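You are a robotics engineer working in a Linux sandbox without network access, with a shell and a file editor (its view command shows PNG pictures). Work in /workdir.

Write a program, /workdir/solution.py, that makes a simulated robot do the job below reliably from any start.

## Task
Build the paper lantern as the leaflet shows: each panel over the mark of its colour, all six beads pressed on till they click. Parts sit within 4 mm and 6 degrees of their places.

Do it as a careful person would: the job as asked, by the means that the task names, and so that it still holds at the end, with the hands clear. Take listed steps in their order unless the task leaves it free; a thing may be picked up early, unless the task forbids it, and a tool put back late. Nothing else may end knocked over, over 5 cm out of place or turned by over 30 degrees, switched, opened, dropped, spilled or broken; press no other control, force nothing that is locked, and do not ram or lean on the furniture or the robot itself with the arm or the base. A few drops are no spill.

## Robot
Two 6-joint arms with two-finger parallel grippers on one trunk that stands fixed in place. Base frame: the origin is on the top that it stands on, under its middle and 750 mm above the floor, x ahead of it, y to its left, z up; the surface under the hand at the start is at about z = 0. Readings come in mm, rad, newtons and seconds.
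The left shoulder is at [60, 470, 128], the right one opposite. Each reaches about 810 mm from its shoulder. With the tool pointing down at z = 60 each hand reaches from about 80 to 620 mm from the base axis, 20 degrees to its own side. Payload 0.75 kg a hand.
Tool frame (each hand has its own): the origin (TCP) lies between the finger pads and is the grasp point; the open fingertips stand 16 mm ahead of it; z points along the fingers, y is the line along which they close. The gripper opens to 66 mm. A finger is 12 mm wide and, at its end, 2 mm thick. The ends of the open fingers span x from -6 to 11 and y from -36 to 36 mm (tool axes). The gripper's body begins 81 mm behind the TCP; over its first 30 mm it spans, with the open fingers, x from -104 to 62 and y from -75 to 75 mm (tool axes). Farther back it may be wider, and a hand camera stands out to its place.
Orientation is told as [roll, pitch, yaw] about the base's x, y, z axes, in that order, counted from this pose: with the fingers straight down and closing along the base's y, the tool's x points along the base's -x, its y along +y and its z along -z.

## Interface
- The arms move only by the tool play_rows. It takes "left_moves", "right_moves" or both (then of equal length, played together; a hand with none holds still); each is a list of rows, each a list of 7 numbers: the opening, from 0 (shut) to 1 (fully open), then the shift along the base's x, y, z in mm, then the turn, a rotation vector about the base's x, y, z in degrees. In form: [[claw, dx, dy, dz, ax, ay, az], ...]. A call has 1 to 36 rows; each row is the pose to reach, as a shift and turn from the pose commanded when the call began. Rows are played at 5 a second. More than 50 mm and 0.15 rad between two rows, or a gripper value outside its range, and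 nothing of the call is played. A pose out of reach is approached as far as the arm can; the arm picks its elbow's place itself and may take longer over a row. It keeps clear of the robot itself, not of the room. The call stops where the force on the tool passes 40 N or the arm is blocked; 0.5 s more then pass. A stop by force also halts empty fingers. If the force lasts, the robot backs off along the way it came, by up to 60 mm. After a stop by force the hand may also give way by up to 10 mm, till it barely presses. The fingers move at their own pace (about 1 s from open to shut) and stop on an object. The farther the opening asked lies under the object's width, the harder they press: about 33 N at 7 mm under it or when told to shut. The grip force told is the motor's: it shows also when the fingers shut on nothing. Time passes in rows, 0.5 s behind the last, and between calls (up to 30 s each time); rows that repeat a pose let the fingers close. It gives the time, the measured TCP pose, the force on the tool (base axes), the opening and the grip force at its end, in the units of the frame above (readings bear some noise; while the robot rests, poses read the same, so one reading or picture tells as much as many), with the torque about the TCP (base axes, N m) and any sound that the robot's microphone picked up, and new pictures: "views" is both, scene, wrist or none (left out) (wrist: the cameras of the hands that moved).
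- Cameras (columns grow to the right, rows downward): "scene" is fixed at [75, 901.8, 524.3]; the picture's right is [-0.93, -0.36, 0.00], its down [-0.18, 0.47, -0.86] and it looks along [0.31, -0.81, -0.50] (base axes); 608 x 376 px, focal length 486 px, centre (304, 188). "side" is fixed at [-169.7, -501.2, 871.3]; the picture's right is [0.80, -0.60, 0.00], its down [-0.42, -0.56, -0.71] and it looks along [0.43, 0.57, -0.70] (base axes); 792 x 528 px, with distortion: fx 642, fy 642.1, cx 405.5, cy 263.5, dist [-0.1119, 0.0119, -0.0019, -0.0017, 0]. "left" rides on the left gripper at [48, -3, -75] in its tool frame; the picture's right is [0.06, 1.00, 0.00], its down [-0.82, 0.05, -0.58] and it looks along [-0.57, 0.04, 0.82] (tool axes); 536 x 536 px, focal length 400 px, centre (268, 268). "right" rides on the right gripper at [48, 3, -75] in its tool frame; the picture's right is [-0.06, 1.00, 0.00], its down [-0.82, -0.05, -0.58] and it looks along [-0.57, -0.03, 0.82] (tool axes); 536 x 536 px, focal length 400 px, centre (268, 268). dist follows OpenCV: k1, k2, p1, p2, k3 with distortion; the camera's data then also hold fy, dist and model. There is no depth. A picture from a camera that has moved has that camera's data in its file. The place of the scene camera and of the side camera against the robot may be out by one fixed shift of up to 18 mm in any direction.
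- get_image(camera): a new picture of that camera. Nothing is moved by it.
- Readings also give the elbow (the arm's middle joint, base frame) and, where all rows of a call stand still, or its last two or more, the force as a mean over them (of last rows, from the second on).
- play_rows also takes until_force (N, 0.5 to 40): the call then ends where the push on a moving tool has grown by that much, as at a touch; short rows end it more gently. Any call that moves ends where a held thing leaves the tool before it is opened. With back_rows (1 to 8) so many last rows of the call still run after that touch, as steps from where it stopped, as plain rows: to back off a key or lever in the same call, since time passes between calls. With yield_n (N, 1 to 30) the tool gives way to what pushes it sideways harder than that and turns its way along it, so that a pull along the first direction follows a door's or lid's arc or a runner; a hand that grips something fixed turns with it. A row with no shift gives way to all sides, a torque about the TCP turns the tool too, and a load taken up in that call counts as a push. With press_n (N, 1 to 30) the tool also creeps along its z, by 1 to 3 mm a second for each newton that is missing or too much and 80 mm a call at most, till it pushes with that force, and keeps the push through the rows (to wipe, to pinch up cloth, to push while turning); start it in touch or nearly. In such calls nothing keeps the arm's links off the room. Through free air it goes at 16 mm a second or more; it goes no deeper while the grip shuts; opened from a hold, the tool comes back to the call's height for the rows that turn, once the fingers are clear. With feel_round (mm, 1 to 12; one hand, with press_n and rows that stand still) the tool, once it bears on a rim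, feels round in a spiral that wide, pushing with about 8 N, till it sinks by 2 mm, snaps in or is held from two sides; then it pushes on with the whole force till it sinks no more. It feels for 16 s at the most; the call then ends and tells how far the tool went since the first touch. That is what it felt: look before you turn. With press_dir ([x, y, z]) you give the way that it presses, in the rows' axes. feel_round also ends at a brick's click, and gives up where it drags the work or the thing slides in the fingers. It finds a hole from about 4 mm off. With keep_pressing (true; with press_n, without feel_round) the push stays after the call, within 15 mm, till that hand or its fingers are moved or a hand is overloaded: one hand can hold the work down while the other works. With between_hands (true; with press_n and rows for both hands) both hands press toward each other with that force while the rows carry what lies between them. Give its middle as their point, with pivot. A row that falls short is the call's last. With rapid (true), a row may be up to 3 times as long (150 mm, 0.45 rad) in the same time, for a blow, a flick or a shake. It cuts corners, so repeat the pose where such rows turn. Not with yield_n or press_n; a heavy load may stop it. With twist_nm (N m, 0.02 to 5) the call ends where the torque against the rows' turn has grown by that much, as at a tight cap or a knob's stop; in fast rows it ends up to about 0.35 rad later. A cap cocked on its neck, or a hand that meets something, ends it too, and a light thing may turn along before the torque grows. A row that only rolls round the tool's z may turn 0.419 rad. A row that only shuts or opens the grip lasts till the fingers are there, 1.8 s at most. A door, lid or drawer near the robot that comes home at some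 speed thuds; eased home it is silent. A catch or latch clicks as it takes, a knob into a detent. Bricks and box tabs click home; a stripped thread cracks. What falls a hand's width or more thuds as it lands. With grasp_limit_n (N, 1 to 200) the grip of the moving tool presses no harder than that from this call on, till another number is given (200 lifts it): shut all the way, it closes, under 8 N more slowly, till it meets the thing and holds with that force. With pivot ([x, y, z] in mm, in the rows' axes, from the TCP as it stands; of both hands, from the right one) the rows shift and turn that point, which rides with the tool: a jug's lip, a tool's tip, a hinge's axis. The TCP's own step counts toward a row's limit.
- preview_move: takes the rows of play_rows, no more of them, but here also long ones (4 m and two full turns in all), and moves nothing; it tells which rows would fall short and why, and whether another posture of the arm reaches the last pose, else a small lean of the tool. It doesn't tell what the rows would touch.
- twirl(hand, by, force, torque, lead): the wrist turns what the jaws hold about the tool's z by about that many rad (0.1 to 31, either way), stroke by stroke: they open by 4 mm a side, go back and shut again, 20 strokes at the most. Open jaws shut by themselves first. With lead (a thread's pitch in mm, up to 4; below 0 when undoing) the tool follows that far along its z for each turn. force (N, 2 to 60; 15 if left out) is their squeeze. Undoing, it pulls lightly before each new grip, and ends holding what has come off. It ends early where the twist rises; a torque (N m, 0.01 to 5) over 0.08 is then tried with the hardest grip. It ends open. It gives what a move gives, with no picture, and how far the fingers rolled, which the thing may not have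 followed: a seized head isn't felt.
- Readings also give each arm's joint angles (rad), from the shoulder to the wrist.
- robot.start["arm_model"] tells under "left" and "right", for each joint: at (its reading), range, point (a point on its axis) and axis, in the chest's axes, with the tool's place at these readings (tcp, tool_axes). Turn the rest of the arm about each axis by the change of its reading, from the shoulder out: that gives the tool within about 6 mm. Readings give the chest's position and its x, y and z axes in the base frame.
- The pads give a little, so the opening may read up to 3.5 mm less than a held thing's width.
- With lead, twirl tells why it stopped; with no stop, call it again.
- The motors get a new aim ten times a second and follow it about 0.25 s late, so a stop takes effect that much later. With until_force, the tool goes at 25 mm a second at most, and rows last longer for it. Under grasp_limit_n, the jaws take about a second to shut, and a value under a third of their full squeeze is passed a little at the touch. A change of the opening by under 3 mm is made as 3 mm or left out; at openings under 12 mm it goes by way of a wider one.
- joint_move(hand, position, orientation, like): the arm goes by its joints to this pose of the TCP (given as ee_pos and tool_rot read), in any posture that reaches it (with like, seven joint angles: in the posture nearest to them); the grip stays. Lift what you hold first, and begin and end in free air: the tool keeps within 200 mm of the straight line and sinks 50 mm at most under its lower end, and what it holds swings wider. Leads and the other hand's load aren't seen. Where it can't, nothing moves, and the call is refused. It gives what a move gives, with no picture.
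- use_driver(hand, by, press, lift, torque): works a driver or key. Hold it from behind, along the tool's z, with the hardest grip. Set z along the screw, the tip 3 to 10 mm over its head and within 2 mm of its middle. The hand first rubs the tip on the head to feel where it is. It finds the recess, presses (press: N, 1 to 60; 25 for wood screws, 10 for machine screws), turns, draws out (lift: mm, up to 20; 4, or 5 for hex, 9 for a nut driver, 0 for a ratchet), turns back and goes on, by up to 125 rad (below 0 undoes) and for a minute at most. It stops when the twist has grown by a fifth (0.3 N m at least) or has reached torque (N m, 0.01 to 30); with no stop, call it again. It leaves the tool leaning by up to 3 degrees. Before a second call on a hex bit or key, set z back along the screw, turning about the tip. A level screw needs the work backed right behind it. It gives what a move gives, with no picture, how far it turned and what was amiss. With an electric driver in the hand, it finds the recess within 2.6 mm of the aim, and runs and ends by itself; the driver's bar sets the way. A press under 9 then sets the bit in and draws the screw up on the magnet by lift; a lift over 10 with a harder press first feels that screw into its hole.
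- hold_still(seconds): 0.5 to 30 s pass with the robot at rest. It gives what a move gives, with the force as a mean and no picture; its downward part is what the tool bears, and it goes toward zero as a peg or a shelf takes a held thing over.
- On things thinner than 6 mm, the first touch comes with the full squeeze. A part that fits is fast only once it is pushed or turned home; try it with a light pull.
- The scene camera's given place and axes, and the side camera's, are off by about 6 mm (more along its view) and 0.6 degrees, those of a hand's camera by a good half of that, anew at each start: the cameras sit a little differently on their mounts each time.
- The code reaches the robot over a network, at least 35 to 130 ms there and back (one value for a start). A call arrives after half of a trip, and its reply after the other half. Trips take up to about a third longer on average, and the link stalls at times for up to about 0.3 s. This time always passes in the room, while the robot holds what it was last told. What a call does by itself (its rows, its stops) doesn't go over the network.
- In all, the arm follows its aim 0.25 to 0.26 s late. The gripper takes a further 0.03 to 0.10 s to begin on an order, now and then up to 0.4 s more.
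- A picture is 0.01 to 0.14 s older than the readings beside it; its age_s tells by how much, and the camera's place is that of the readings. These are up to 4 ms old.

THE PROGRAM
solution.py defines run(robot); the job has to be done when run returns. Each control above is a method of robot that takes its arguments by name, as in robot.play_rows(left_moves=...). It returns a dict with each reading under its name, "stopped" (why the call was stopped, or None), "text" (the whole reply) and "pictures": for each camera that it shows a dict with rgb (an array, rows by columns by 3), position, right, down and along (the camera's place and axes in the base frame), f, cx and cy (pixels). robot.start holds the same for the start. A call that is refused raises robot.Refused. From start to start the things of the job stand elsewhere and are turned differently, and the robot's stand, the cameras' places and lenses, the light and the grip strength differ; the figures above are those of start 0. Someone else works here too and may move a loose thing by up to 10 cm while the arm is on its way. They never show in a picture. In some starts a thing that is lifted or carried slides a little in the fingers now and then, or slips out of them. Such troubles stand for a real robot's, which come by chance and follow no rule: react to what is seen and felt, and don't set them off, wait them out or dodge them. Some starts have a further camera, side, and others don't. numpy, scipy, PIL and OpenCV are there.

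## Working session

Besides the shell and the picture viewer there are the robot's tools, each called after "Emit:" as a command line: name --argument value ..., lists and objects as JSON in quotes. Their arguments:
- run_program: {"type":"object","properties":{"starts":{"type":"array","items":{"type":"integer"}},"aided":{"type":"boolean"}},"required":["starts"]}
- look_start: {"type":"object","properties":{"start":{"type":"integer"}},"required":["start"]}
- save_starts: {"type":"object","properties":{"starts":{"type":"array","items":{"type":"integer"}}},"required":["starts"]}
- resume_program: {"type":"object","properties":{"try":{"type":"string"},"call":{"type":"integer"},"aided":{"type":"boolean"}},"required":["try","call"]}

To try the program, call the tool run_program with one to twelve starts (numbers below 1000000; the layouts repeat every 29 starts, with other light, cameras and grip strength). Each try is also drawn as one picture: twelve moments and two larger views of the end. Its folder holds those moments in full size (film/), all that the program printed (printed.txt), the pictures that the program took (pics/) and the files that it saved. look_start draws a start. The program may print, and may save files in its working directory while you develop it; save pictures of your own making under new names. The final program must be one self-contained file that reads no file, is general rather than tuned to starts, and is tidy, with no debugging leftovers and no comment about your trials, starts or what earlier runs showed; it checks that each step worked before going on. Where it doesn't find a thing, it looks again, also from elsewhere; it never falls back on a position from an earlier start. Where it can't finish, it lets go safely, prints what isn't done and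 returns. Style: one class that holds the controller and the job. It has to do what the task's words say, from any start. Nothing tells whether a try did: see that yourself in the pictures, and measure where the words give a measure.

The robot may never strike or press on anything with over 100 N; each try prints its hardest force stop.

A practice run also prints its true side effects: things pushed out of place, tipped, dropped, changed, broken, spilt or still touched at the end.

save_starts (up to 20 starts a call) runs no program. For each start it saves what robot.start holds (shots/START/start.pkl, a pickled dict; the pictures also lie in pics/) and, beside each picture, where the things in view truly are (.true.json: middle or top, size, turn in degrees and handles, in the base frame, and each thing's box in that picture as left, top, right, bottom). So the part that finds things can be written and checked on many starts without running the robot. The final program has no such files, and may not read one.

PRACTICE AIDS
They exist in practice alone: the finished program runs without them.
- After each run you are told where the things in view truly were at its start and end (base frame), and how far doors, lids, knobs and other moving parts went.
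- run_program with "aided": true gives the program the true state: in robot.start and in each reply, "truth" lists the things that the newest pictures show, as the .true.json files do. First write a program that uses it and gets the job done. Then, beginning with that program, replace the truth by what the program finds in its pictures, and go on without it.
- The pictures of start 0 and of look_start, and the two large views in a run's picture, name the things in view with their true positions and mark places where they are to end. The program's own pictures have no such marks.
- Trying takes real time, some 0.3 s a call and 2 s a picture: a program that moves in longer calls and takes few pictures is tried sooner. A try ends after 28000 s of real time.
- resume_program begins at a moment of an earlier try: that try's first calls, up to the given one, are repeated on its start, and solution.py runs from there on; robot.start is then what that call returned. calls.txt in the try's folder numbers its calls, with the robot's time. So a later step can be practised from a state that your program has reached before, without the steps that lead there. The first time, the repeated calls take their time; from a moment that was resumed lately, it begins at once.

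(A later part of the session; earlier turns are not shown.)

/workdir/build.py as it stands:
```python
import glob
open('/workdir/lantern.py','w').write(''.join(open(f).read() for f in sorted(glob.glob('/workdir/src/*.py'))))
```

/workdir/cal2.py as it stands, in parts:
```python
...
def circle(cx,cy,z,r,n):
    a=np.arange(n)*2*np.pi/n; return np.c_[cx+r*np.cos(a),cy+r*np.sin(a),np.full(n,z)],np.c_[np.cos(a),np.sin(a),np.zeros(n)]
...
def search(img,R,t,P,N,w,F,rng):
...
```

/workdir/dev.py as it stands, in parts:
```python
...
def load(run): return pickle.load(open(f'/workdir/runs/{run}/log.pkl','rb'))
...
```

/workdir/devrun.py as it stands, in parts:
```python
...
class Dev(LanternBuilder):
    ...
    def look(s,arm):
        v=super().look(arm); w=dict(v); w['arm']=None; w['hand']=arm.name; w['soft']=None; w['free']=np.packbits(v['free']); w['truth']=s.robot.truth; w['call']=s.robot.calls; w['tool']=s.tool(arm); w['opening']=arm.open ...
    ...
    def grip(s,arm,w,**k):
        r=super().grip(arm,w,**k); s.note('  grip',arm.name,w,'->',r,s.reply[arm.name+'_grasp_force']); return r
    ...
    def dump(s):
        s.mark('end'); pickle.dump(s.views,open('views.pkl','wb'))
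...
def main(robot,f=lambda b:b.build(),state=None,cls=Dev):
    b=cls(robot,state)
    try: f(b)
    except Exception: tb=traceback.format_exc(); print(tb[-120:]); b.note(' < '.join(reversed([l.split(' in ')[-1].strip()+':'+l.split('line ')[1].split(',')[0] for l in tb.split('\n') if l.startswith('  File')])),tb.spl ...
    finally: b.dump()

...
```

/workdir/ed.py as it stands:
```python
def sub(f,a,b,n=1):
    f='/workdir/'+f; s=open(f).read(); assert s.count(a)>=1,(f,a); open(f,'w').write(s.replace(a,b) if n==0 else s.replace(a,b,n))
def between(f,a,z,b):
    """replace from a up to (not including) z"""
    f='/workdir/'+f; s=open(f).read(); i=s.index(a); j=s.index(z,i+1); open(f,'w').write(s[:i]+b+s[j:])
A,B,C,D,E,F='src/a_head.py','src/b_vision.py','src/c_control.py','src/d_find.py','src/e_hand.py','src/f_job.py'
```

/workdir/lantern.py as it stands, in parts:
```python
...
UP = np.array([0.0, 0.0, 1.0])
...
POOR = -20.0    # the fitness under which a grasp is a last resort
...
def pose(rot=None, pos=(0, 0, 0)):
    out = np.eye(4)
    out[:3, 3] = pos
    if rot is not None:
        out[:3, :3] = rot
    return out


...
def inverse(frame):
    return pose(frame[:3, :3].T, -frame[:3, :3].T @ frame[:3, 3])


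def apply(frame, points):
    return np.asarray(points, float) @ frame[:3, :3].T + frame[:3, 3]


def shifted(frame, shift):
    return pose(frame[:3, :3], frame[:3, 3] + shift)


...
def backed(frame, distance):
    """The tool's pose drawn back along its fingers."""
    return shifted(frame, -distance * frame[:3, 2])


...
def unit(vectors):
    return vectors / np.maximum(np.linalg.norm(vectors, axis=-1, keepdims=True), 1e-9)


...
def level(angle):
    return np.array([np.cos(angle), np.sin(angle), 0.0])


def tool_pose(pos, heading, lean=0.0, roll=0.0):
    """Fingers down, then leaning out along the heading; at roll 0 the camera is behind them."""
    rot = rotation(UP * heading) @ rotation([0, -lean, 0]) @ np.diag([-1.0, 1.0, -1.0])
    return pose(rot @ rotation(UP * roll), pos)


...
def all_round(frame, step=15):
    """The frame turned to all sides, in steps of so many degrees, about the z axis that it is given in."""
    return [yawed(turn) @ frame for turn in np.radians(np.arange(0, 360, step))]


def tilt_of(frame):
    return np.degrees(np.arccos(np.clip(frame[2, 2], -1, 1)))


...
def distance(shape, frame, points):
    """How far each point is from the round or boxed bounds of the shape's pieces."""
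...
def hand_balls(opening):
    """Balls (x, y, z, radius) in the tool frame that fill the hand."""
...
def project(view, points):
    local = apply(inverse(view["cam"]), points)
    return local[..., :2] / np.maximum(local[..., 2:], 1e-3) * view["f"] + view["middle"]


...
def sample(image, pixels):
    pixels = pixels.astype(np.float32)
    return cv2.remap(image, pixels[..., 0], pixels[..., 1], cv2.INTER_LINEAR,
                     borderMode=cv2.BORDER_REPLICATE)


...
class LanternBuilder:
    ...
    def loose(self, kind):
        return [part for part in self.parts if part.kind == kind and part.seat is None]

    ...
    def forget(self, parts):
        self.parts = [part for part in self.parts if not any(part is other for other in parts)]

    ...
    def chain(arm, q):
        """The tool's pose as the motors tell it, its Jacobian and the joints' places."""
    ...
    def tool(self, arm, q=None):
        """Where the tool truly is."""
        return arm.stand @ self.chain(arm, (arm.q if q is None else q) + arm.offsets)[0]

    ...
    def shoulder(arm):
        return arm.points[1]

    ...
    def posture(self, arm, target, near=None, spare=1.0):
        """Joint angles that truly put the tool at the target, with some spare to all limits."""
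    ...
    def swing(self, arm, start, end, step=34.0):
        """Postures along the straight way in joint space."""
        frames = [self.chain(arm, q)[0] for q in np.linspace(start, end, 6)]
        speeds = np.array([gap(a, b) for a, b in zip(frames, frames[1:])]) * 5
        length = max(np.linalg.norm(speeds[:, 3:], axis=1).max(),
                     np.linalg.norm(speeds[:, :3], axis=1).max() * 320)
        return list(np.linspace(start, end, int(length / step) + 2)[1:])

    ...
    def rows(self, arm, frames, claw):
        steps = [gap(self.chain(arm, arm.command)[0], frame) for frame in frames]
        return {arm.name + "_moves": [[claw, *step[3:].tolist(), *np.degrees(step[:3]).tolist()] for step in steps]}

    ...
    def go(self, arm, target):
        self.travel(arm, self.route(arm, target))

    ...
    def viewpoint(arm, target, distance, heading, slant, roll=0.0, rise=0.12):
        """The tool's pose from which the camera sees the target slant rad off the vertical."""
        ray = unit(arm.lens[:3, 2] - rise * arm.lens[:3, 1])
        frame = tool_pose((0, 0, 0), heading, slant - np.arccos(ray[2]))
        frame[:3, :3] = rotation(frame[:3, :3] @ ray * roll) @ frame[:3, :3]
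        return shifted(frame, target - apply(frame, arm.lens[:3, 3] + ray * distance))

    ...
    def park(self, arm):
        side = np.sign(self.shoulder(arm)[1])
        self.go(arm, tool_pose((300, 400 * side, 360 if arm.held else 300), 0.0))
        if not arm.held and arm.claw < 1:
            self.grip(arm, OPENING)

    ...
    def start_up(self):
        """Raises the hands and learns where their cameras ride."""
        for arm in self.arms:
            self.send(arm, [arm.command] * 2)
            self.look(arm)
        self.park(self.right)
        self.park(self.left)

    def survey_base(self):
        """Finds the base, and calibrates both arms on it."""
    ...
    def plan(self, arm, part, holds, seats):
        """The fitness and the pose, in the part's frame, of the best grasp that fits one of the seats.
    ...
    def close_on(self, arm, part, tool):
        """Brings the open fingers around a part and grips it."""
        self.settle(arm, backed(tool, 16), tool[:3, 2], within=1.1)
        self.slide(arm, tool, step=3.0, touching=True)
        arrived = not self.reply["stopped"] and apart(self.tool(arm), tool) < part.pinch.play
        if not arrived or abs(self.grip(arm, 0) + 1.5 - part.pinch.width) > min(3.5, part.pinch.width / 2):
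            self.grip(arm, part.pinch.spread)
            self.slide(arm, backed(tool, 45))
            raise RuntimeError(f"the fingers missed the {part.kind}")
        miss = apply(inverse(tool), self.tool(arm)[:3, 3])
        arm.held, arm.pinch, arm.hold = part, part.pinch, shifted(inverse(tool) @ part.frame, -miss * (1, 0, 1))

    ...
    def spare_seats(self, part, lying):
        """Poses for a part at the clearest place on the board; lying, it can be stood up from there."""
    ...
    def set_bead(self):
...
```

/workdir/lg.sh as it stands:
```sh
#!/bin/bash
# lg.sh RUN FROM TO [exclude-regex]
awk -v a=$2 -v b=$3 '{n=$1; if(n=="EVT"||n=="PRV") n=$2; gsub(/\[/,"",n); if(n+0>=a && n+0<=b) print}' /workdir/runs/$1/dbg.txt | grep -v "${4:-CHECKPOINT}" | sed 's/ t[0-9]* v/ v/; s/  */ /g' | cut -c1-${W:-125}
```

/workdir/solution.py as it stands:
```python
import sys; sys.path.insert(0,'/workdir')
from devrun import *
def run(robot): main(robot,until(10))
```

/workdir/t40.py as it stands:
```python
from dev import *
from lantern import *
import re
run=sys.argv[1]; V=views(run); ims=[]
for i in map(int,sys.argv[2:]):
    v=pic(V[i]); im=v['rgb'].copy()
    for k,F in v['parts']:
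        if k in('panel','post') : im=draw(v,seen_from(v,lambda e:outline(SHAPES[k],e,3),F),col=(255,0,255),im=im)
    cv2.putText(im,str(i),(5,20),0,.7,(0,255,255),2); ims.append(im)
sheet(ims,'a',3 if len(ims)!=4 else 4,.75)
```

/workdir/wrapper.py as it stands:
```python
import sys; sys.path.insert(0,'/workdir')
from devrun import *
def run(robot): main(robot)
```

```bash
cd /workdir; cat > e49.py <<'EOF'
from ed import *
between(E,'''        as_upright = inverse(part.frame)''','''        _, grasp, seats = max(plans''','''        ways = [(across, True)] if part.kind == "post" else [(across, False), (across, True)]
        if part.kind == "bead":
            as_upright = inverse(part.frame) @ pose(None, apply(part.frame, middle) - middle)
            grasps = {(lean, back): backed(tool_pose(middle, 0, np.radians(lean)), depth + back)
                      for lean in range(-40, 41, 10) for back in (2, 4)}
            anyhow = [(abs(lean) / 20 + back, [as_upright @ turn for turn in all_round(grasp, 5)])
                      for (lean, back), grasp in grasps.items()]
            ways += [(anyhow, False), (anyhow, True)]
        plans = []
        for holds, lying in ways:
            if all(plan[0] < POOR for plan in plans):
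                seats = self.spare_seats(part, lying)
                plans.append((*self.plan(self.left, part, holds, seats), seats))
''')
EOF
python3 e49.py; python3 build.py; cat > t51.py <<'EOF'
from fake import *
for run,name,xy in (('055_start134','t546',(182,343)),('055_start135','t319',(185,400))):
    b=fake(run,name); b.failures=0; part=min(b.loose('bead'),key=lambda p:np.linalg.norm(p.frame[:2,3]-xy)); b.forget([p for p in b.loose('bead') if p is not part]); b.set_bead(); print('ok',b.clicks)
EOF
python3 t51.py
```

```text
rearranged bead 86 -> 90 cpu 11
rearranged bead 90 -> 0 cpu 3
ok 1
rearranged bead 0 -> 0 cpu 10
ok 2
```

Emit:
resume_program --try "055_start134" --call 261 --aided true

```text
start 134: the program ran to its end; ended at 833 s after 1675 calls; force stops 1, the hardest at 40 N; side effects: none; picture: runs/060_start134/film.png
truly, at the start (base frame, mm): lantern base middle [240.0, 178.0, 20.0], turned 101.0 degrees; bamboo post middle [464.0, 507.0, 90.0], turned -90.0 degrees; bamboo post middle [463.0, 432.0, 90.0], turned -90.0 degrees; bamboo post middle [463.0, 357.0, 90.0], turned -90.0 degrees; bamboo post middle [404.0, 507.0, 90.0], turned -90.0 degrees; bamboo post middle [403.0, 432.0, 90.0], turned -90.0 degrees; bamboo post middle [403.0, 357.0, 90.0], turned -90.0 degrees; battery candle middle [213.0, 398.0, 42.0], turned 138.0 degrees; lantern roof middle [262.0, -93.0, 30.0], turned 5.0 degrees; red lantern panel middle [489.0, -35.0, 84.0], turned -90.0 degrees; yellow lantern panel middle [443.0, -35.0, 84.0], turned -90.0 degrees; green lantern panel middle [397.0, -35.0, 84.0], turned -90.0 degrees; red lantern panel middle [443.0, -125.0, 84.0], turned -90.0 degrees; yellow lantern panel middle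 [397.0, -125.0, 84.0], turned -90.0 degrees; green lantern panel middle [489.0, -125.0, 84.0], turned -90.0 degrees; gold bead middle [424.0, 470.0, 18.0], turned 121.0 degrees
truly, at the end (base frame, mm): lantern base middle [240.0, 178.0, 20.0], turned 101.0 degrees; bamboo post middle [162.0, 204.0, 90.0], turned -150.0 degrees; bamboo post middle [178.0, 124.0, 90.0], turned -168.0 degrees; bamboo post middle [318.0, 152.0, 90.0], turned -129.0 degrees; bamboo post middle [301.0, 232.0, 90.0], turned -130.0 degrees; bamboo post middle [224.0, 258.0, 90.0], turned -137.0 degrees; bamboo post middle [256.0, 97.0, 90.0], turned -138.0 degrees; battery candle middle [239.0, 178.0, 66.0], turned 15.0 degrees; lantern roof middle [240.0, 178.0, 174.0], turned 42.0 degrees; red lantern panel middle [489.0, -35.0, 84.0], turned -90.0 degrees; yellow lantern panel middle [443.0, -35.0, 84.0], turned -90.0 degrees; green lantern panel middle [397.0, -35.0, 84.0], turned -90.0 degrees; red lantern panel middle [443.0, -125.0, 84.0], turned -90.0 degrees; yellow lantern panel middle [397.0, -125.0, 84.0], turned -90.0 degrees; green lantern panel middle [489.0, -125.0, 84.0], turned -90.0 degrees; gold bead middle [424.0, 468.0, 18.0], turned 121.0 degrees
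Trouble 989 the fingers missed the bead
```

```bash
cd /workdir; W=170 ./lg.sh 060_start134 259 2700 'CHECKPOINT\|settle\|fit bead\|push' | grep -v "^PRV" | head -70
```

```text
[279 v3] identify bead True [182.3 343.8 6.6] tilt 80
[293 v3] plan left bead [182. 344. 7.] score -inf lean False cpu 1.6
[307 v3] plan left bead [182. 344. 7.] score -inf lean False cpu 1.7
[629 v3] plan left bead [182. 344. 7.] score -inf lean False cpu 11.9
[951 v3] plan left bead [182. 344. 7.] score -28.4 lean 80 cpu 12.8
[983 v4] locate take bead 1 share 0.42 good 22 [-0. -0. -0.] [ 0.3 0.8 -0. ]
[986 v4] slide lag [-1.1 -0.4 0.3] [0.4, -0.3, 5.9] open 26.9
[987 v4] grip left 0 -> 20.1 33.2
[988 v4] grip left 27.0 -> 27.2 0.0
[989 v4] TROUBLE the fingers missed the bead close_on:1551 < take:1540 < rearrange:1736 < take_upright:1747 < set_bead:1835 < build:2066
[992 v4] grip left 66.0 -> 66.0 0.0
[1010 v9] fit board 5 share 0.50 good 186 [ 0. 0. -0.2] [-0.1 -3.2 -0.1]
[1029 v12] identify bead True [182.1 343.7 8.6] tilt 90
[1039 v12] plan left bead [182. 344. 9.] score -inf lean False cpu 1.4
[1049 v12] plan left bead [182. 344. 9.] score -inf lean False cpu 1.3
[1425 v12] plan left bead [182. 344. 9.] score -inf lean False cpu 12.4
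[1786 v12] plan left bead [182. 344. 9.] score -14.2 lean 120 cpu 14.0
[1820 v13] locate take bead 1 share 0.45 good 26 [ 0. 0.1 -0. ] [ 0.1 -1.4 -0.1]
[1824 v13] slide lag [-0.1 -0. 0.1] [0.7, 0.5, 2.3] open 26.9
[1825 v13] grip left 0 -> 17.0 33.3
[1830 v14] locate check_hold bead 1 share 0.63 good 23 [ 0.2 -0.1 -0.1] [-1.3 -0.1 0.7]
[1830 v14] hold bead [-0.2 0.3 0.1] [ 0.5 -0.4 -1.4] open 17.0
[1832 v14] slide lag [-0.1 0.6 2.6] [-4.3, -2.9, 15.4] open 17.0
[1833 v14] grip left 27.0 -> 26.9 0.0
[1840 v17] identify bead True [308.8 503.2 14.7] tilt 83
[1841 v17] plan left bead [309. 503. 15.] score -6.7 lean 40 cpu 2.9
[1843 v18] locate take bead 1 share 0.54 good 35 [-0.1 0.1 -0.1] [ 0.8 -0. -0.2]
[1845 v18] slide lag [-0.1 -0.2 0.8] [0.1, 1.1, 1.8] open 26.9
[1846 v18] grip left 0 -> 16.7 32.8
[1852 v19] locate check_hold bead 1 share 0.72 good 25 [-0.6 1. 0. ] [ 0.3 0.4 -1.3]
[1852 v19] hold bead [-0. 1.2 0. ] [-0.2 -0.3 1.5] open 16.7
[1854 v19] slide lag [-0. 0.5 2.3] [1.4, 0.6, 2.7] open 16.7
[1855 v19] grip left 27.0 -> 26.9 0.0
[1864 v22] identify bead True [309.6 511.1 7.1] tilt 0
[1864 v22] plan left bead [310. 511. 7.] score -2.3 lean 0 cpu 5.5
[1866 v23] locate take bead 1 share 0.61 good 36 [ 0.3 -0.4 -0. ] [ 0.7 -0.4 -0.1]
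[1868 v23] slide lag [-0.3 0.1 0.1] [0.7, 1.0, 2.9] open 26.9
EVT 1869 731.3 stopped in row 1 (left hand): the force on the tool passed its limit at 40 N (the readings are from after the stop); the commanded pose is now the measured
[1869 v23] grip left 0 -> 15.6 32.8
[1872 v24] fit roof 1 share 0.54 good 63 [-0. 0. 0.3] [-1.3 -1.1 0. ]
[1872 v24] locate check_hold bead 1 share 0.62 good 20 [-0.2 -0.1 -0. ] [-0.5 -1.6 1.7]
[1872 v24] hold bead [-0.1 -0.2 0. ] [-1. -0.6 -1.7] open 15.6
[1876 v24] slide lag [-0.5 -0.8 1.1] [0.5, -0.2, 2.9] open 15.6
[1877 v24] slide lag [ 0.1 -2.2 3.1] [1.9, -3.8, 10.8] open 15.6
EVT 1878 748.2 None ['heard: snap']
[1881 v24] grip left 24 -> 23.5 0.0
[1883 v24] grip left 30 -> 29.6 0.0
[1888 v27] locate verify bead 1 share 0.52 good 30 [0.3 0. 0. ] [-0.2 -0.3 0.4]
[1897 v30] identify bead True [268.5 357.8 7.1] tilt 0
[1898 v30] plan left bead [268. 358. 7.] score -2.6 lean 0 cpu 5.6
[1902 v31] locate take bead 1 share 0.55 good 32 [-0.2 -0.2 0. ] [-0.6 -0.4 -0.1]
[1906 v31] slide lag [-0.2 -0.1 -0.8] [1.2, -0.1, 3.2] open 26.9
[1907 v31] grip left 0 -> 16.7 32.8
[1913 v32] fit roof 1 share 0.54 good 53 [ 0. -0. -0.2] [ 0.6 -0.7 0.3]
[1913 v32] locate check_hold bead 1 share 0.78 good 28 [ 0.5 -0. 0. ] [-0.9 -0.4 0.2]
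[1913 v32] hold bead [-0.4 0.4 -0. ] [-0. -0.5 -0.5] open 16.7
[1918 v32] slide lag [0. 0. 0.1] [0.6, 0.0, 1.9] open 16.7
[1919 v32] slide lag [ 1.7 -0.2 2. ] [1.5, -2.4, 8.6] open 16.7
EVT 1926 821.9 None ['heard: snap']
[1929 v32] grip left 24 -> 23.8 0.0
[1931 v32] grip left 30 -> 29.9 0.4
[1936 v35] locate verify bead 1 share 0.44 good 26 [-0.1 0.1 -0. ] [ 1.2 1. -1. ]
```

```bash
cd /workdir; grep -h "EVT 1869" runs/060_start134/dbg.txt | cut -c1-600; grep -c "force on the tool passed" runs/05[3-5]*/dbg.txt runs/04*/dbg.txt 2>/dev/null | grep -v ":0"; python3 t40.py 060_start134 22 23 24
```

```text
EVT 1869 731.3 stopped in row 1 (left hand): the force on the tool passed its limit at 40 N (the readings are from after the stop); the commanded pose is now the measured one ['stopped in row 1 (left hand): the force on the tool passed its limit at 40 N (the readings are from after the stop); the commanded pose is now the measured one']
runs/042_start139/dbg.txt:2
```

View /workdir/v/a.png

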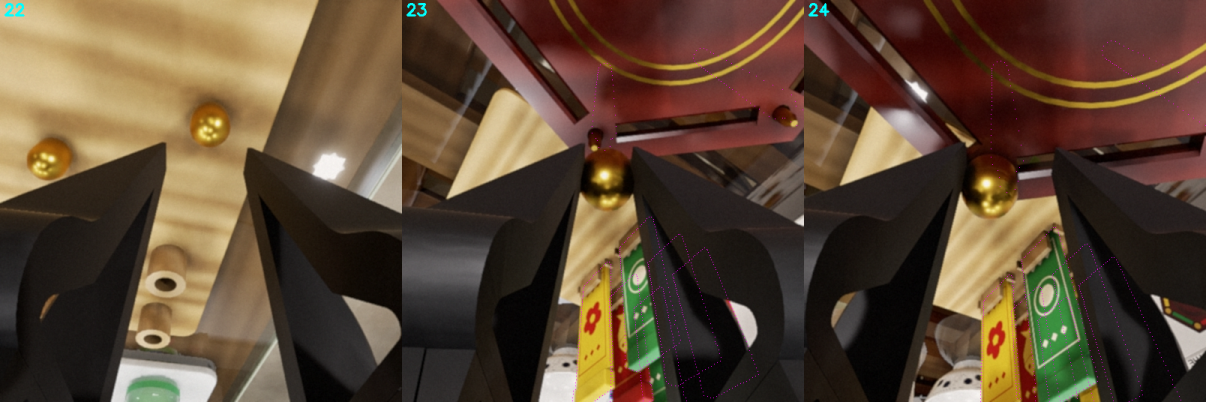

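```bash
cd /workdir; cat > e50.py <<'EOF'
from ed import *
sub(E,"            ways += [(anyhow, False), (anyhow, True)]\n","            ways += [(anyhow, lying) for lying in (False, True) if lying or tilt_of(part.frame) < 25]\n")
sub(E,"min(3.5, part.pinch.width / 2)","min(4.5, part.pinch.width / 2)")
EOF
python3 e50.py; python3 build.py; python3 t51.py; timeout 500 python3 t8.py 21; cp lantern.py solution.py
```

```text
rearranged bead 86 -> 90 cpu 11
rearranged bead 90 -> 0 cpu 3
ok 1
rearranged bead 0 -> 0 cpu 11
ok 2
== layout 21 6 6
rearranged bead 86 -> 0 cpu 4
rearranged bead 125 -> 90 cpu 6
rearranged bead 90 -> 0 cpu 3
rearranged bead 154 -> 90 cpu 4
rearranged bead 90 -> 0 cpu 3
The lantern is built.
rows/5 1225 cpu 114
```

Emit:
run_program --starts '[137]'

```text
start 137: the program ran to its end; ended at 1922 s after 1253 calls; force stops 0; side effects: none; picture: runs/061_start137/film.png
truly, at the start (base frame, mm): lantern base middle [266.0, 194.0, 20.0], turned 86.0 degrees; bamboo post middle [469.0, 506.0, 90.0], turned -90.0 degrees; bamboo post middle [469.0, 431.0, 90.0], turned -90.0 degrees; bamboo post middle [469.0, 356.0, 90.0], turned -90.0 degrees; bamboo post middle [409.0, 505.0, 90.0], turned -90.0 degrees; bamboo post middle [409.0, 430.0, 90.0], turned -90.0 degrees; bamboo post middle [409.0, 355.0, 90.0], turned -90.0 degrees; battery candle middle [279.0, 436.0, 42.0], turned -66.0 degrees; lantern roof middle [190.0, -152.0, 30.0], turned 167.0 degrees; red lantern panel middle [476.0, -60.0, 84.0], turned -88.0 degrees; yellow lantern panel middle [430.0, -62.0, 84.0], turned -88.0 degrees; green lantern panel middle [384.0, -64.0, 84.0], turned -88.0 degrees; red lantern panel middle [433.0, -152.0, 84.0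], turned -88.0 degrees; yellow lantern panel middle [387.0, -154.0, 84.0], turned -88.0 degrees; green lantern panel middle [479.0, -150.0, 84.0], turned -88.0 degrees; gold bead middle [240.0, 382.0, 18.0], turned 43.0 degrees
truly, at the end (base frame, mm): lantern base middle [266.0, 194.0, 20.0], turned 87.0 degrees; bamboo post middle [197.0, 240.0, 90.0], turned -164.0 degrees; bamboo post middle [192.0, 159.0, 90.0], turned -159.0 degrees; bamboo post middle [260.0, 114.0, 90.0], turned -143.0 degrees; bamboo post middle [270.0, 277.0, 90.0], turned -143.0 degrees; bamboo post middle [339.0, 232.0, 90.0], turned -123.0 degrees; bamboo post middle [334.0, 149.0, 90.0], turned -124.0 degrees; battery candle middle [266.0, 194.0, 66.0], turned -138.0 degrees; lantern roof middle [265.0, 196.0, 174.0], turned -154.0 degrees; red lantern panel middle [194.0, 199.0, 100.0], turned -94.0 degrees; yellow lantern panel middle [305.0, 255.0, 100.0], turned -33.0 degrees; green lantern panel middle [297.0, 133.0, 100.0], turned 26.0 degrees; red lantern panel middle [336.0, 190.0, 100.0], turned -93.0 degrees; yellow lantern panel middle [226.0, 137.0, 100.0], turned -33.0 degrees; green lantern panel middle [232.0, 259.0, 100.0], turned 26.0 degrees; gold bead middle [259.0, 115.0, 170.0], turned 16.0 degrees
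Trouble: the roof has slipped out of the fingers
Trouble: the bead is not where it was
Trouble: no room to take the bead
Trouble: no room to take the bead
Trouble: no room to take the bead
Trouble: no room to take the bead
Trouble: no room to take the bead
Trouble: no room to take the bead
Trouble: no room to take the bead
Trouble: no room to take the bead
Trouble: the bead is not where it was
The lantern is built.
```

View /workdir/runs/061_start137/film.png

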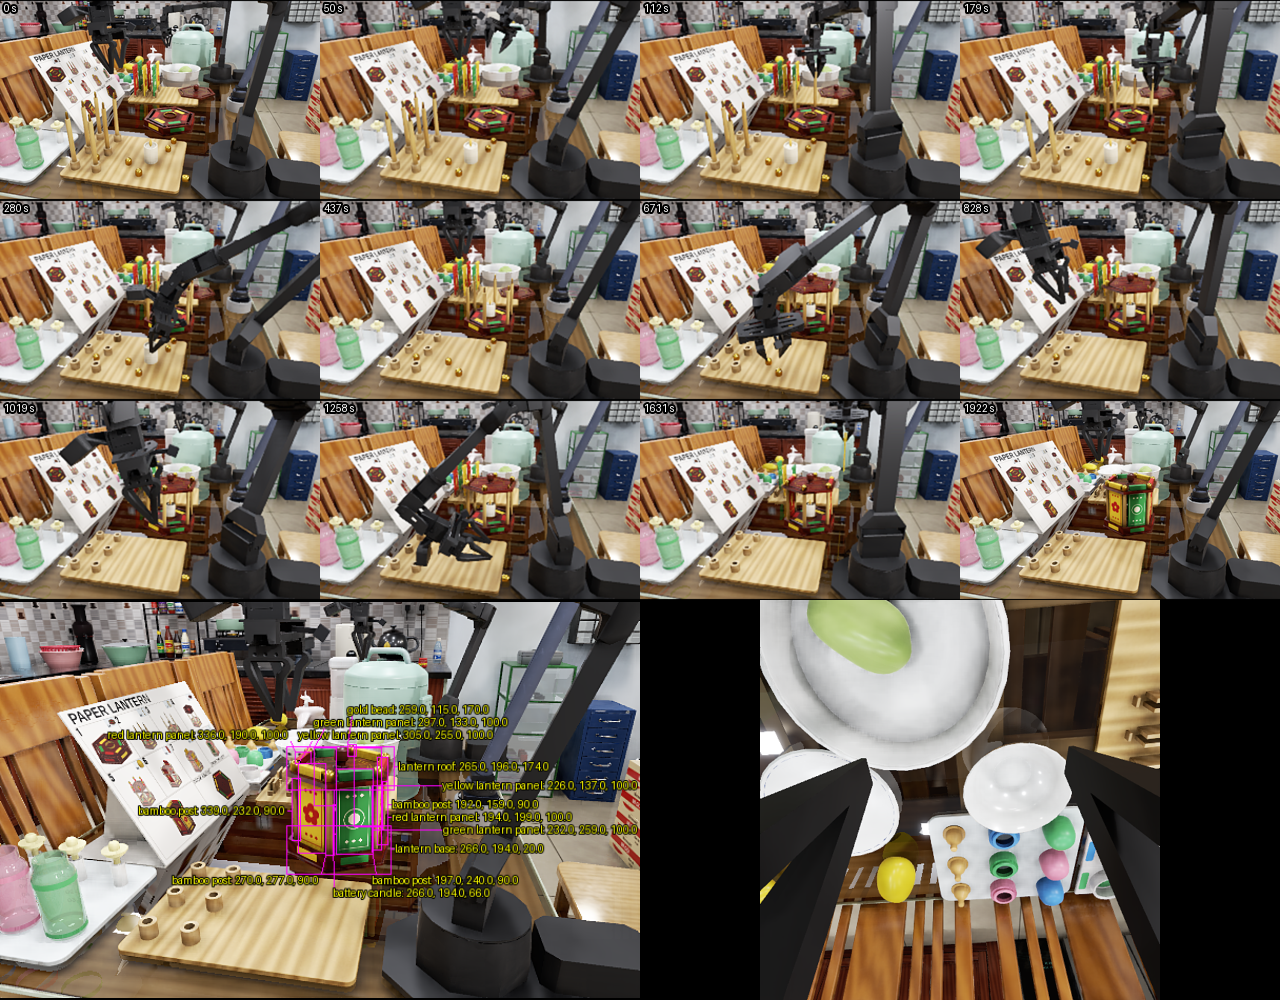

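```bash
cd /workdir; cp wrapper.py solution.py; ls runs/061_start137 | head; ls runs/061_start137/pics | wc -l; cat runs/061_start137/printed.txt; head -3 runs/061_start137/calls.txt; ls runs/061_start137/pics | head -5
```

```text
calls.txt
film
film.png
pics
printed.txt
solution.py
522
Trouble: the roof has slipped out of the fingers
Trouble: the bead is not where it was
Trouble: no room to take the bead
Trouble: no room to take the bead
Trouble: no room to take the bead
Trouble: no room to take the bead
Trouble: no room to take the bead
Trouble: no room to take the bead
Trouble: no room to take the bead
Trouble: no room to take the bead
Trouble: the bead is not where it was
The lantern is built.
1 1.1 s play_rows
2 1.2 s get_image
3 2.2 s play_rows
000_left.json
000_left.png
000_right.json
000_right.png
000_scene.json
```

```bash
cd /workdir; cat > t52.py <<'EOF'
import pickle, numpy as np, cv2
tiles=[]
for n in range(29):
    st=pickle.load(open(f'shots/{n}/start.pkl','rb')); p=st['pictures']['scene']
    R=np.array([p['right'],p['down'],p['along']]); 
    xs,ys=np.meshgrid(np.arange(260,100,-1.0),np.arange(300,620,1.0))
    P=np.stack([xs,ys,np.full_like(xs,12)],-1)-p['position']; L=P@R.T
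    u=(L[...,0]/L[...,2]*p['f']+p['cx']).astype(np.float32); v=(L[...,1]/L[...,2]*p['f']+p['cy']).astype(np.float32)
    im=cv2.remap(np.asarray(p['rgb']),u,v,cv2.INTER_CUBIC)
    for r in (120,150): cv2.circle(im,(200,170),r,(0,255,255),1)
    cv2.putText(im,str(n),(2,14),0,.5,(255,255,255),2); tiles.append(im)
tiles+= [tiles[0]*0]
cv2.imwrite('v/a.png',np.vstack([np.hstack(tiles[k:k+10]) for k in (0,10,20)])[...,::-1])
EOF
python3 t52.py
```

```text
(no output)
```

View /workdir/v/a.png

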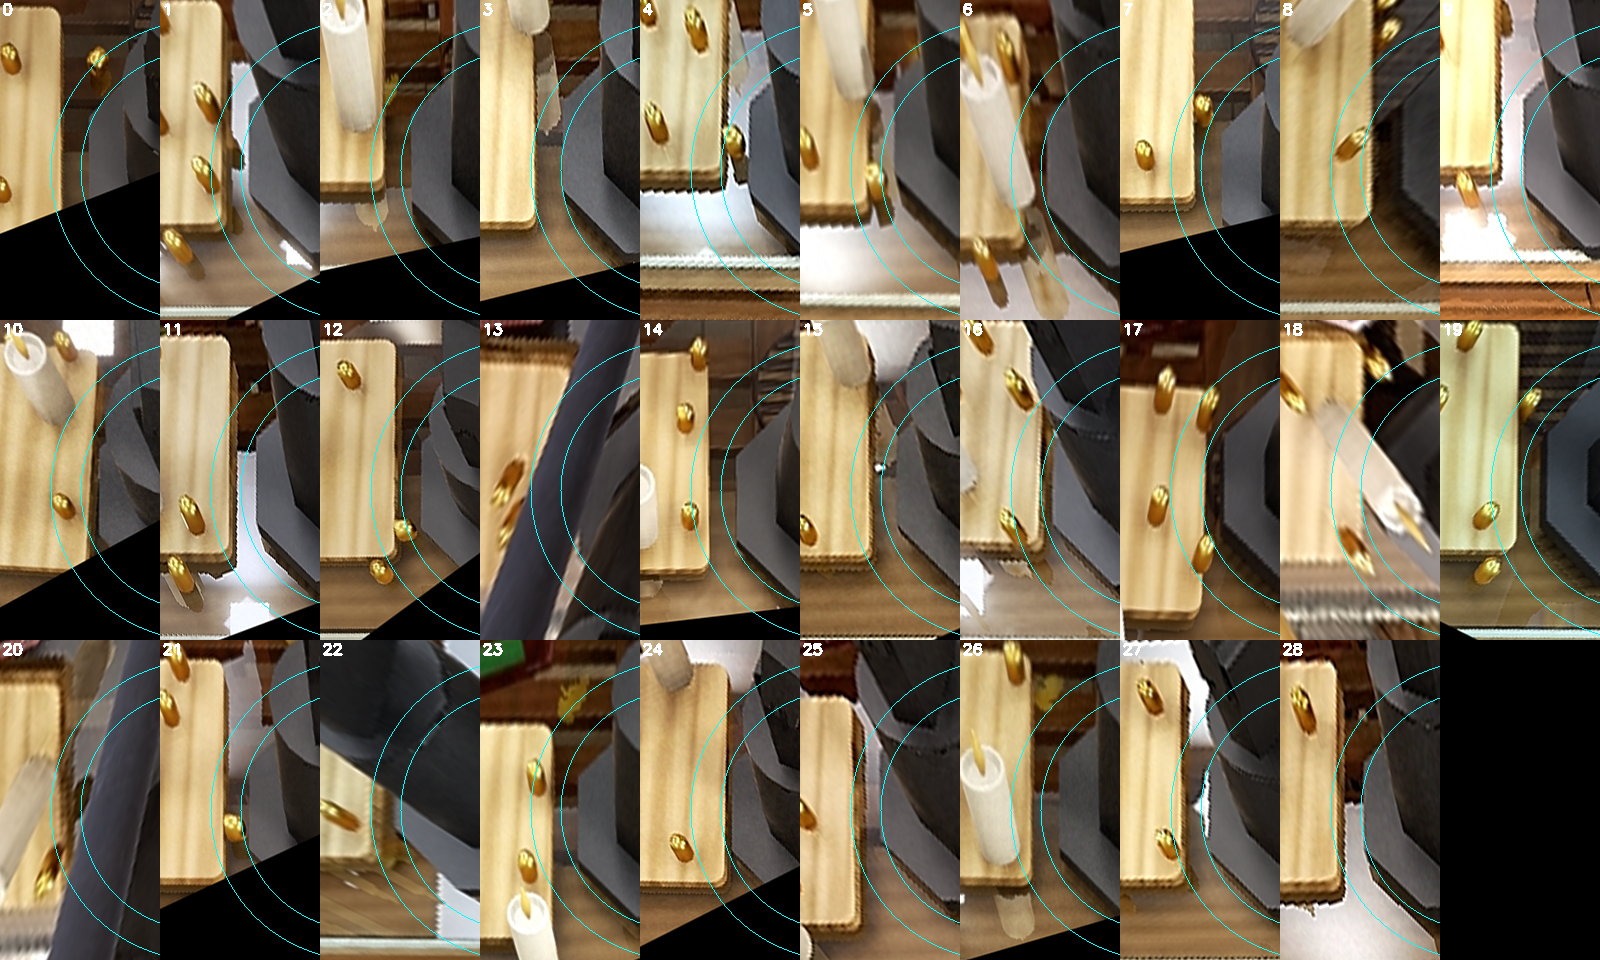

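```bash
cd /workdir; cat > solution.py <<'EOF'
import sys; sys.path.insert(0,'/workdir')
from devrun import *
def probe(b):
    arm=b.left; b.start_up(); rng=np.random.default_rng(1); S=b.shoulder(arm)*(1,1,0); data=[]
    while len(data)<420:
        be=np.radians(rng.uniform(-55,35)); h=be+np.radians(rng.uniform(-180,180) if len(data)%2 else rng.uniform(-60,60)); lean=np.radians(rng.uniform(-55,55) if len(data)%2 else rng.uniform(-55,10)); z=rng.choice([10,15,25,50,80])
        F=[tool_pose(S+r*level(be)+z*UP,h,lean) for r in (250,200,160,70)]
        q=b.posture(arm,F[0])
        if q is None: continue
        fr=[b.chain(arm,x)[0] for x in b.swing(arm,arm.q,q,120.)]+F[1:]
        t=b.robot._r.preview_move(**b.rows(arm,fr,27/66))['text']
        data.append((F,len(fr),t))
    pickle.dump(data,open('body.dat','wb'))
def run(robot): main(robot,probe)
EOF
```

```text
(no output)
```

Emit:
run_program --starts '[137]' --aided true

```text
start 137: the program ran to its end; ended at 60 s after 426 calls; force stops 0; side effects: none; picture: runs/062_start137/film.png
truly, at the start (base frame, mm): lantern base middle [266.0, 194.0, 20.0], turned 86.0 degrees; bamboo post middle [469.0, 506.0, 90.0], turned -90.0 degrees; bamboo post middle [469.0, 431.0, 90.0], turned -90.0 degrees; bamboo post middle [469.0, 356.0, 90.0], turned -90.0 degrees; bamboo post middle [409.0, 505.0, 90.0], turned -90.0 degrees; bamboo post middle [409.0, 430.0, 90.0], turned -90.0 degrees; bamboo post middle [409.0, 355.0, 90.0], turned -90.0 degrees; battery candle middle [279.0, 436.0, 42.0], turned -66.0 degrees; lantern roof middle [190.0, -152.0, 30.0], turned 167.0 degrees; red lantern panel middle [476.0, -60.0, 84.0], turned -88.0 degrees; yellow lantern panel middle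 [430.0, -62.0, 84.0], turned -88.0 degrees; green lantern panel middle [384.0, -64.0, 84.0], turned -88.0 degrees; red lantern panel middle [433.0, -152.0, 84.0], turned -88.0 degrees; yellow lantern panel middle [387.0, -154.0, 84.0], turned -88.0 degrees; green lantern panel middle [479.0, -150.0, 84.0], turned -88.0 degrees; gold bead middle [240.0, 382.0, 18.0], turned 43.0 degrees
truly, at the end (base frame, mm): lantern base middle [266.0, 194.0, 20.0], turned 86.0 degrees; bamboo post middle [469.0, 506.0, 90.0], turned -90.0 degrees; bamboo post middle [469.0, 431.0, 90.0], turned -90.0 degrees; bamboo post middle [469.0, 356.0, 90.0], turned -90.0 degrees; bamboo post middle [409.0, 505.0, 90.0], turned -90.0 degrees; bamboo post middle [409.0, 430.0, 90.0], turned -90.0 degrees; bamboo post middle [409.0, 355.0, 90.0], turned -90.0 degrees; battery candle middle [279.0, 436.0, 42.0], turned -66.0 degrees; lantern roof middle [190.0, -152.0, 30.0], turned 167.0 degrees; red lantern panel middle [476.0, -60.0, 84.0], turned -88.0 degrees; yellow lantern panel middle [430.0, -62.0, 84.0], turned -88.0 degrees; green lantern panel middle [384.0, -64.0, 84.0], turned -88.0 degrees; red lantern panel middle [433.0, -152.0, 84.0], turned -88.0 degrees; yellow lantern panel middle [387.0, -154.0, 84.0], turned -88.0 degrees; green lantern panel middle [479.0, -150.0, 84.0], turned -88.0 degrees; gold bead middle [240.0, 382.0, 18.0], turned 43.0 degrees
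```

```bash
cd /workdir; cp wrapper.py solution.py; cat > t53.py <<'EOF'
import pickle,re,collections,numpy as np
D=pickle.load(open('runs/062_start137/body.dat','rb'))
for F,n,t in D[:6]: print(n,t[:400].replace('\n',' | '))
print(collections.Counter(re.sub(r'[\d.]+','#',(re.search(r'\(row \d+: ([^;]*)',t) or [0,'ok'])[1]) for F,n,t in D))
EOF
python3 t53.py
```

```text
7 left hand would fall short: row 7 (row 7: the arm would meet the robot's body; short by 79.0 mm and 0.0 rad; no clear posture reaches the last pose from here)
8 left hand would fall short: row 8 (row 8: the arm would meet the robot's body; short by 80.0 mm and 0.0 rad; no clear posture reaches the last pose from here)
6 left hand would fall short: row 6 (row 6: the arm would meet the robot's body; short by 59.0 mm and 0.0 rad; no clear posture reaches the last pose from here)
9 left hand would fall short: row 8, 9 (row 8: the arm would meet the robot's body; short by 23.0 mm and 0.0 rad; no clear posture reaches the last pose from here)
6 left hand would fall short: row 6 (row 6: the arm would meet the robot's body; short by 51.0 mm and 0.0 rad; no clear posture reaches the last pose from here)
10 left hand would fall short: row 9, 10 (row 9: the arm would meet the robot's body; short by 18.0 mm and 0.0 rad; no clear posture reaches the last pose from here)
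Counter({"the arm would meet the robot's body": 413, 'joint # at its end (# is at the shoulder)': 6, "the arm can't take that pose from this posture": 1})
```

```bash
cd /workdir; cat > t54.py <<'EOF'
from dev import *
from lantern import *
import re
D=pickle.load(open('runs/062_start137/body.dat','rb')); S=np.array([60,470,0.])
B=[]
for F,n,t in D:
    m=re.search(r'\(row (\d+): the arm would meet.*?short by ([\d.]+)',t)
    if not m: continue
    k=int(m[1])-n+3
    if k<1: continue
    out=unit(F[0][:3,3]-F[3][:3,3]); B.append(shifted(F[k],out*float(m[2])))
B=np.array(B); print(len(B))
def lean_out(T):
    r=unit((T[:3,3]-S)*(1,1,0)); return np.degrees(np.arcsin(T[:3,2]@r))
if __name__=='__main__':
  rows=[(np.hypot(*(T[:2,3]-S[:2])),T[2,3],lean_out(T),np.degrees(np.arctan2(T[1,3]-470,T[0,3]-60)),np.degrees(np.arccos(-T[:3,0]@unit((T[:3,3]-S)*(1,1,0))))) for T in B]
  rows=np.array(rows)
  for z in (10,15,25):
    R=rows[abs(rows[:,1]-z)<1]; R=R[np.argsort(R[:,0])][:22]; print('z',z,'r,lean,bearing,camera side'); print(' '.join('(%.0f %.0f %.0f %.0f)'%(r[0],r[2],r[3],r[4]) for r in R))
  # which of my balls is nearest to the axis
  for T in B[:0]: pass
EOF
python3 t54.py
```

```text
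410
z 10 r,lean,bearing,camera side
(111 -51 -21 55) (112 -45 -20 45) (112 -45 -46 47) (115 -42 -6 42) (115 -29 -26 29) (118 -30 -18 31) (121 -30 -46 36) (122 -37 -25 46) (123 -38 14 40) (125 -51 6 57) (125 -39 -20 52) (125 -12 -24 16) (125 -20 -25 27) (125 -38 -50 40) (126 -36 -50 55) (128 -15 -9 18) (128 -38 -54 43) (129 -11 9 11) (130 -30 15 46) (132 -27 -26 43) (132 -19 -40 30) (135 -38 24 63)
z 15 r,lean,bearing,camera side
(118 -36 21 39) (118 -33 -37 33) (118 -31 -48 32) (119 -24 18 27) (119 -47 -22 47) (119 -21 -33 21) (121 -46 -28 47) (122 -32 -26 32) (125 -41 -16 49) (125 -14 -39 15) (126 -43 -28 46) (129 -41 28 48) (132 -21 19 26) (133 -16 -48 32) (135 -44 3 55) (135 -36 -5 47) (139 -30 -5 47) (139 -40 -22 54) (142 -21 -26 46) (143 -34 -7 63) (145 -20 4 40) (146 -18 18 49)
z 25 r,lean,bearing,camera side
(122 -28 6 29) (122 -32 -43 32) (123 -34 -23 34) (123 -39 -35 39) (125 -53 24 54) (125 -53 1 53) (126 -37 25 39) (126 -47 -17 54) (129 -50 11 57) (130 -15 -44 17) (133 -35 19 46) (133 -22 11 34) (135 -33 20 138) (135 -35 18 47) (136 -25 27 138) (136 -9 23 18) (136 -48 22 58) (137 -21 28 32) (137 -27 20 34) (137 -34 -17 117) (138 -12 19 27) (138 -38 17 118)
```

```bash
cd /workdir; cat > t55.py <<'EOF'
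from t54 import *
from scipy.optimize import least_squares
hb=hand_balls(27); foot=pose(None,S)
d=np.array([distance(SHAPES['foot'],foot,apply(T,hb[:,:3]))-hb[:,3] for T in B]); m=d.min(1); k=d.argmin(1)
print(np.percentile(m,[0,5,25,50,75,95,100]).round(1))
for j in np.unique(k): 
    if (k==j).sum()>4: print(hb[j].round(),(k==j).sum(),m[k==j].mean().round(1),m[k==j].std().round(1), 'z',np.array([apply(T,hb[j,:3])[2] for T in B[k==j]]).mean().round())
# generic fit: hand = boxes' corner balls, body = cylinders
def model(p,Ts):
    pts=p[:4*K].reshape(K,4); P=np.vstack([pts,pts*(1,-1,1,1)]); W=np.einsum('nij,kj->nki',Ts[:,:3,:3],P[:,:3])+Ts[:,None,:3,3]-S
    r=np.hypot(W[...,0],W[...,1]); z=W[...,2]; out=np.inf
    for R,H in p[4*K:].reshape(-1,2):
        a,b=r-R,z-H; out=np.minimum(out,np.hypot(np.maximum(a,0),np.maximum(b,0))+np.minimum(np.maximum(a,b),0))
    return (out-P[:,3]).min(1)
K=7
p0=np.r_[np.array([(0,20,14,8),(0,40,-50,20),(20,70,-80,15),(-20,70,-80,15),(52,10,-80,15),(-90,20,-110,26),(0,0,-130,35)]).ravel(),105,12,75,90,60,190]
best=None;rng=np.random.default_rng(0)
for it in range(25):
    r=least_squares(lambda p:np.r_[model(p,B),0.03*(p-p0)],p0+rng.normal(0,6,len(p0))*(it>0),loss='soft_l1',f_scale=1.5)
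    if best is None or r.cost<best.cost: best=r
p=best.x; e=model(p,B); print(p[:4*K].reshape(K,4).round(),p[4*K:].round(),np.percentile(e,[0,5,25,50,75,95,100]).round(1))
EOF
python3 t55.py
```

```text
410
[-26.9  -0.3  18.2  34.6  44.1  54.5  64.8]
[ 52.   0. -80.  15.] 50 30.4 14.2 z 120.0
[ -83.    0. -110.   26.] 15 18.7 25.7 z 120.0
[   0.    0. -210.   31.] 6 23.5 12.6 z 178.0
[ -6. -64. -80.  13.] 23 38.4 8.9 z 102.0
[ -6.  64. -80.  13.] 20 37.2 8.3 z 104.0
[  6. -64. -80.  13.] 20 41.5 11.0 z 107.0
[  6.  64. -80.  13.] 31 39.8 11.0 z 116.0
[ -5. -15.  14.   2.] 16 40.1 16.8 z 41.0
[-5. 15. 14.  2.] 14 39.0 17.1 z 39.0
[  0. -15.  14.   2.] 5 17.6 12.2 z 25.0
[ 0. 15. 14.  2.] 6 28.8 11.1 z 35.0
[  5. -15.  14.   2.] 57 25.3 20.9 z 31.0
[ 5. 15. 14.  2.] 54 24.3 17.8 z 23.0
[ 6. 16. 10.  2.] 6 17.4 16.4 z 11.0
[  6. -17.   4.   4.] 7 22.5 10.5 z 16.0
[ 6. 17.  4.  4.] 10 28.3 11.0 z 18.0
[  8. -19.  -4.   6.] 12 28.7 9.9 z 20.0
[ 8. 19. -4.  6.] 6 32.3 18.7 z 31.0
[  9. -22. -15.   8.] 10 43.4 8.9 z 40.0
[  9.  22. -15.   8.] 6 39.4 3.2 z 29.0
[ 12.  24. -28.  10.] 11 46.9 6.2 z 52.0
[[   1.   37.   -8.  -14.]
 [   0.   38.  -49.   -4.]
 [  21.   54.  -55.  -19.]
 [  -7.   50.  -90.   -3.]
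 [  42.    6.  -82.  -12.]
 [-102.    1. -116.   -9.]
 [  -3.   37. -114.    1.]] [176.  32. 144. 102.  76. 152.] [-16.   -7.5  -1.9   0.1   1.9   7.1  11.5]
```

```bash
cd /workdir; cat > solution.py <<'EOF'
import sys; sys.path.insert(0,'/workdir')
from devrun import *
def probe(b):
    b.start_up(); b.survey_base(); L=b.left; L.claw=27/66
    b.go(L,tool_pose((250,60,260),0.0)); b.grip(L,27); T=b.tool(L)
    tip=apply(T,(0,0,0))
    for h,d in ((np.pi/2,150),(np.pi/2,120)):
        b.go(b.right,b.viewpoint(b.right,tip,d,h,np.radians(88),0,0.3)); v=b.look(b.right)
        xs,zs=np.meshgrid(np.arange(-40,40,.1),np.arange(-50,25,.1)); im=sample(v['soft'],project(v,apply(T,np.stack([xs,np.full_like(xs,-14.5),zs],-1)))).astype(np.uint8).copy()
        for x,y,z,r in hand_balls(27):
            if -55<z and y<0: cv2.circle(im,(int((x+40)*10),int((z+50)*10)),int(r*10),(0,255,0),1)
        cv2.imwrite('finger%d.png'%d,im[...,::-1])
    b.park(b.right)
def run(robot): main(robot,probe)
EOF
```

```text
(no output)
```

Emit:
run_program --starts '[137]' --aided true

```text
start 137: the program ran to its end; ended at 76 s after 37 calls; force stops 0; side effects: none; picture: runs/063_start137/film.png
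truly, at the start (base frame, mm): lantern base middle [266.0, 194.0, 20.0], turned 86.0 degrees; bamboo post middle [469.0, 506.0, 90.0], turned -90.0 degrees; bamboo post middle [469.0, 431.0, 90.0], turned -90.0 degrees; bamboo post middle [469.0, 356.0, 90.0], turned -90.0 degrees; bamboo post middle [409.0, 505.0, 90.0], turned -90.0 degrees; bamboo post middle [409.0, 430.0, 90.0], turned -90.0 degrees; bamboo post middle [409.0, 355.0, 90.0], turned -90.0 degrees; battery candle middle [279.0, 436.0, 42.0], turned -66.0 degrees; lantern roof middle [190.0, -152.0, 30.0], turned 167.0 degrees; red lantern panel middle [476.0, -60.0, 84.0], turned -88.0 degrees; yellow lantern panel middle [430.0, -62.0, 84.0], turned -88.0 degrees; green lantern panel middle [384.0, -64.0, 84.0], turned -88.0 degrees; red lantern panel middle [433.0, -152.0, 84.0], turned -88.0 degrees; yellow lantern panel middle [387.0, -154.0, 84.0], turned -88.0 degrees; green lantern panel middle [479.0, -150.0, 84.0], turned -88.0 degrees; gold bead middle [240.0, 382.0, 18.0], turned 43.0 degrees
truly, at the end (base frame, mm): lantern base middle [266.0, 194.0, 20.0], turned 86.0 degrees; bamboo post middle [469.0, 506.0, 90.0], turned -90.0 degrees; bamboo post middle [469.0, 431.0, 90.0], turned -90.0 degrees; bamboo post middle [469.0, 356.0, 90.0], turned -90.0 degrees; bamboo post middle [409.0, 505.0, 90.0], turned -90.0 degrees; bamboo post middle [409.0, 430.0, 90.0], turned -90.0 degrees; bamboo post middle [409.0, 355.0, 90.0], turned -90.0 degrees; battery candle middle [279.0, 436.0, 42.0], turned -66.0 degrees; lantern roof middle [190.0, -152.0, 30.0], turned 167.0 degrees; red lantern panel middle [476.0, -60.0, 84.0], turned -88.0 degrees; yellow lantern panel middle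 [430.0, -62.0, 84.0], turned -88.0 degrees; green lantern panel middle [384.0, -64.0, 84.0], turned -88.0 degrees; red lantern panel middle [433.0, -152.0, 84.0], turned -88.0 degrees; yellow lantern panel middle [387.0, -154.0, 84.0], turned -88.0 degrees; green lantern panel middle [479.0, -150.0, 84.0], turned -88.0 degrees; gold bead middle [240.0, 382.0, 18.0], turned 43.0 degrees
```

```bash
cd /workdir; cp wrapper.py solution.py; python3 -c "
import cv2,numpy as np
a=np.hstack([cv2.imread('runs/063_start137/finger%d.png'%d) for d in (150,120)]); a=(255*(a/255.)**0.6).astype(np.uint8); cv2.imwrite('v/a.png',a)"
```

```text
(no output)
```

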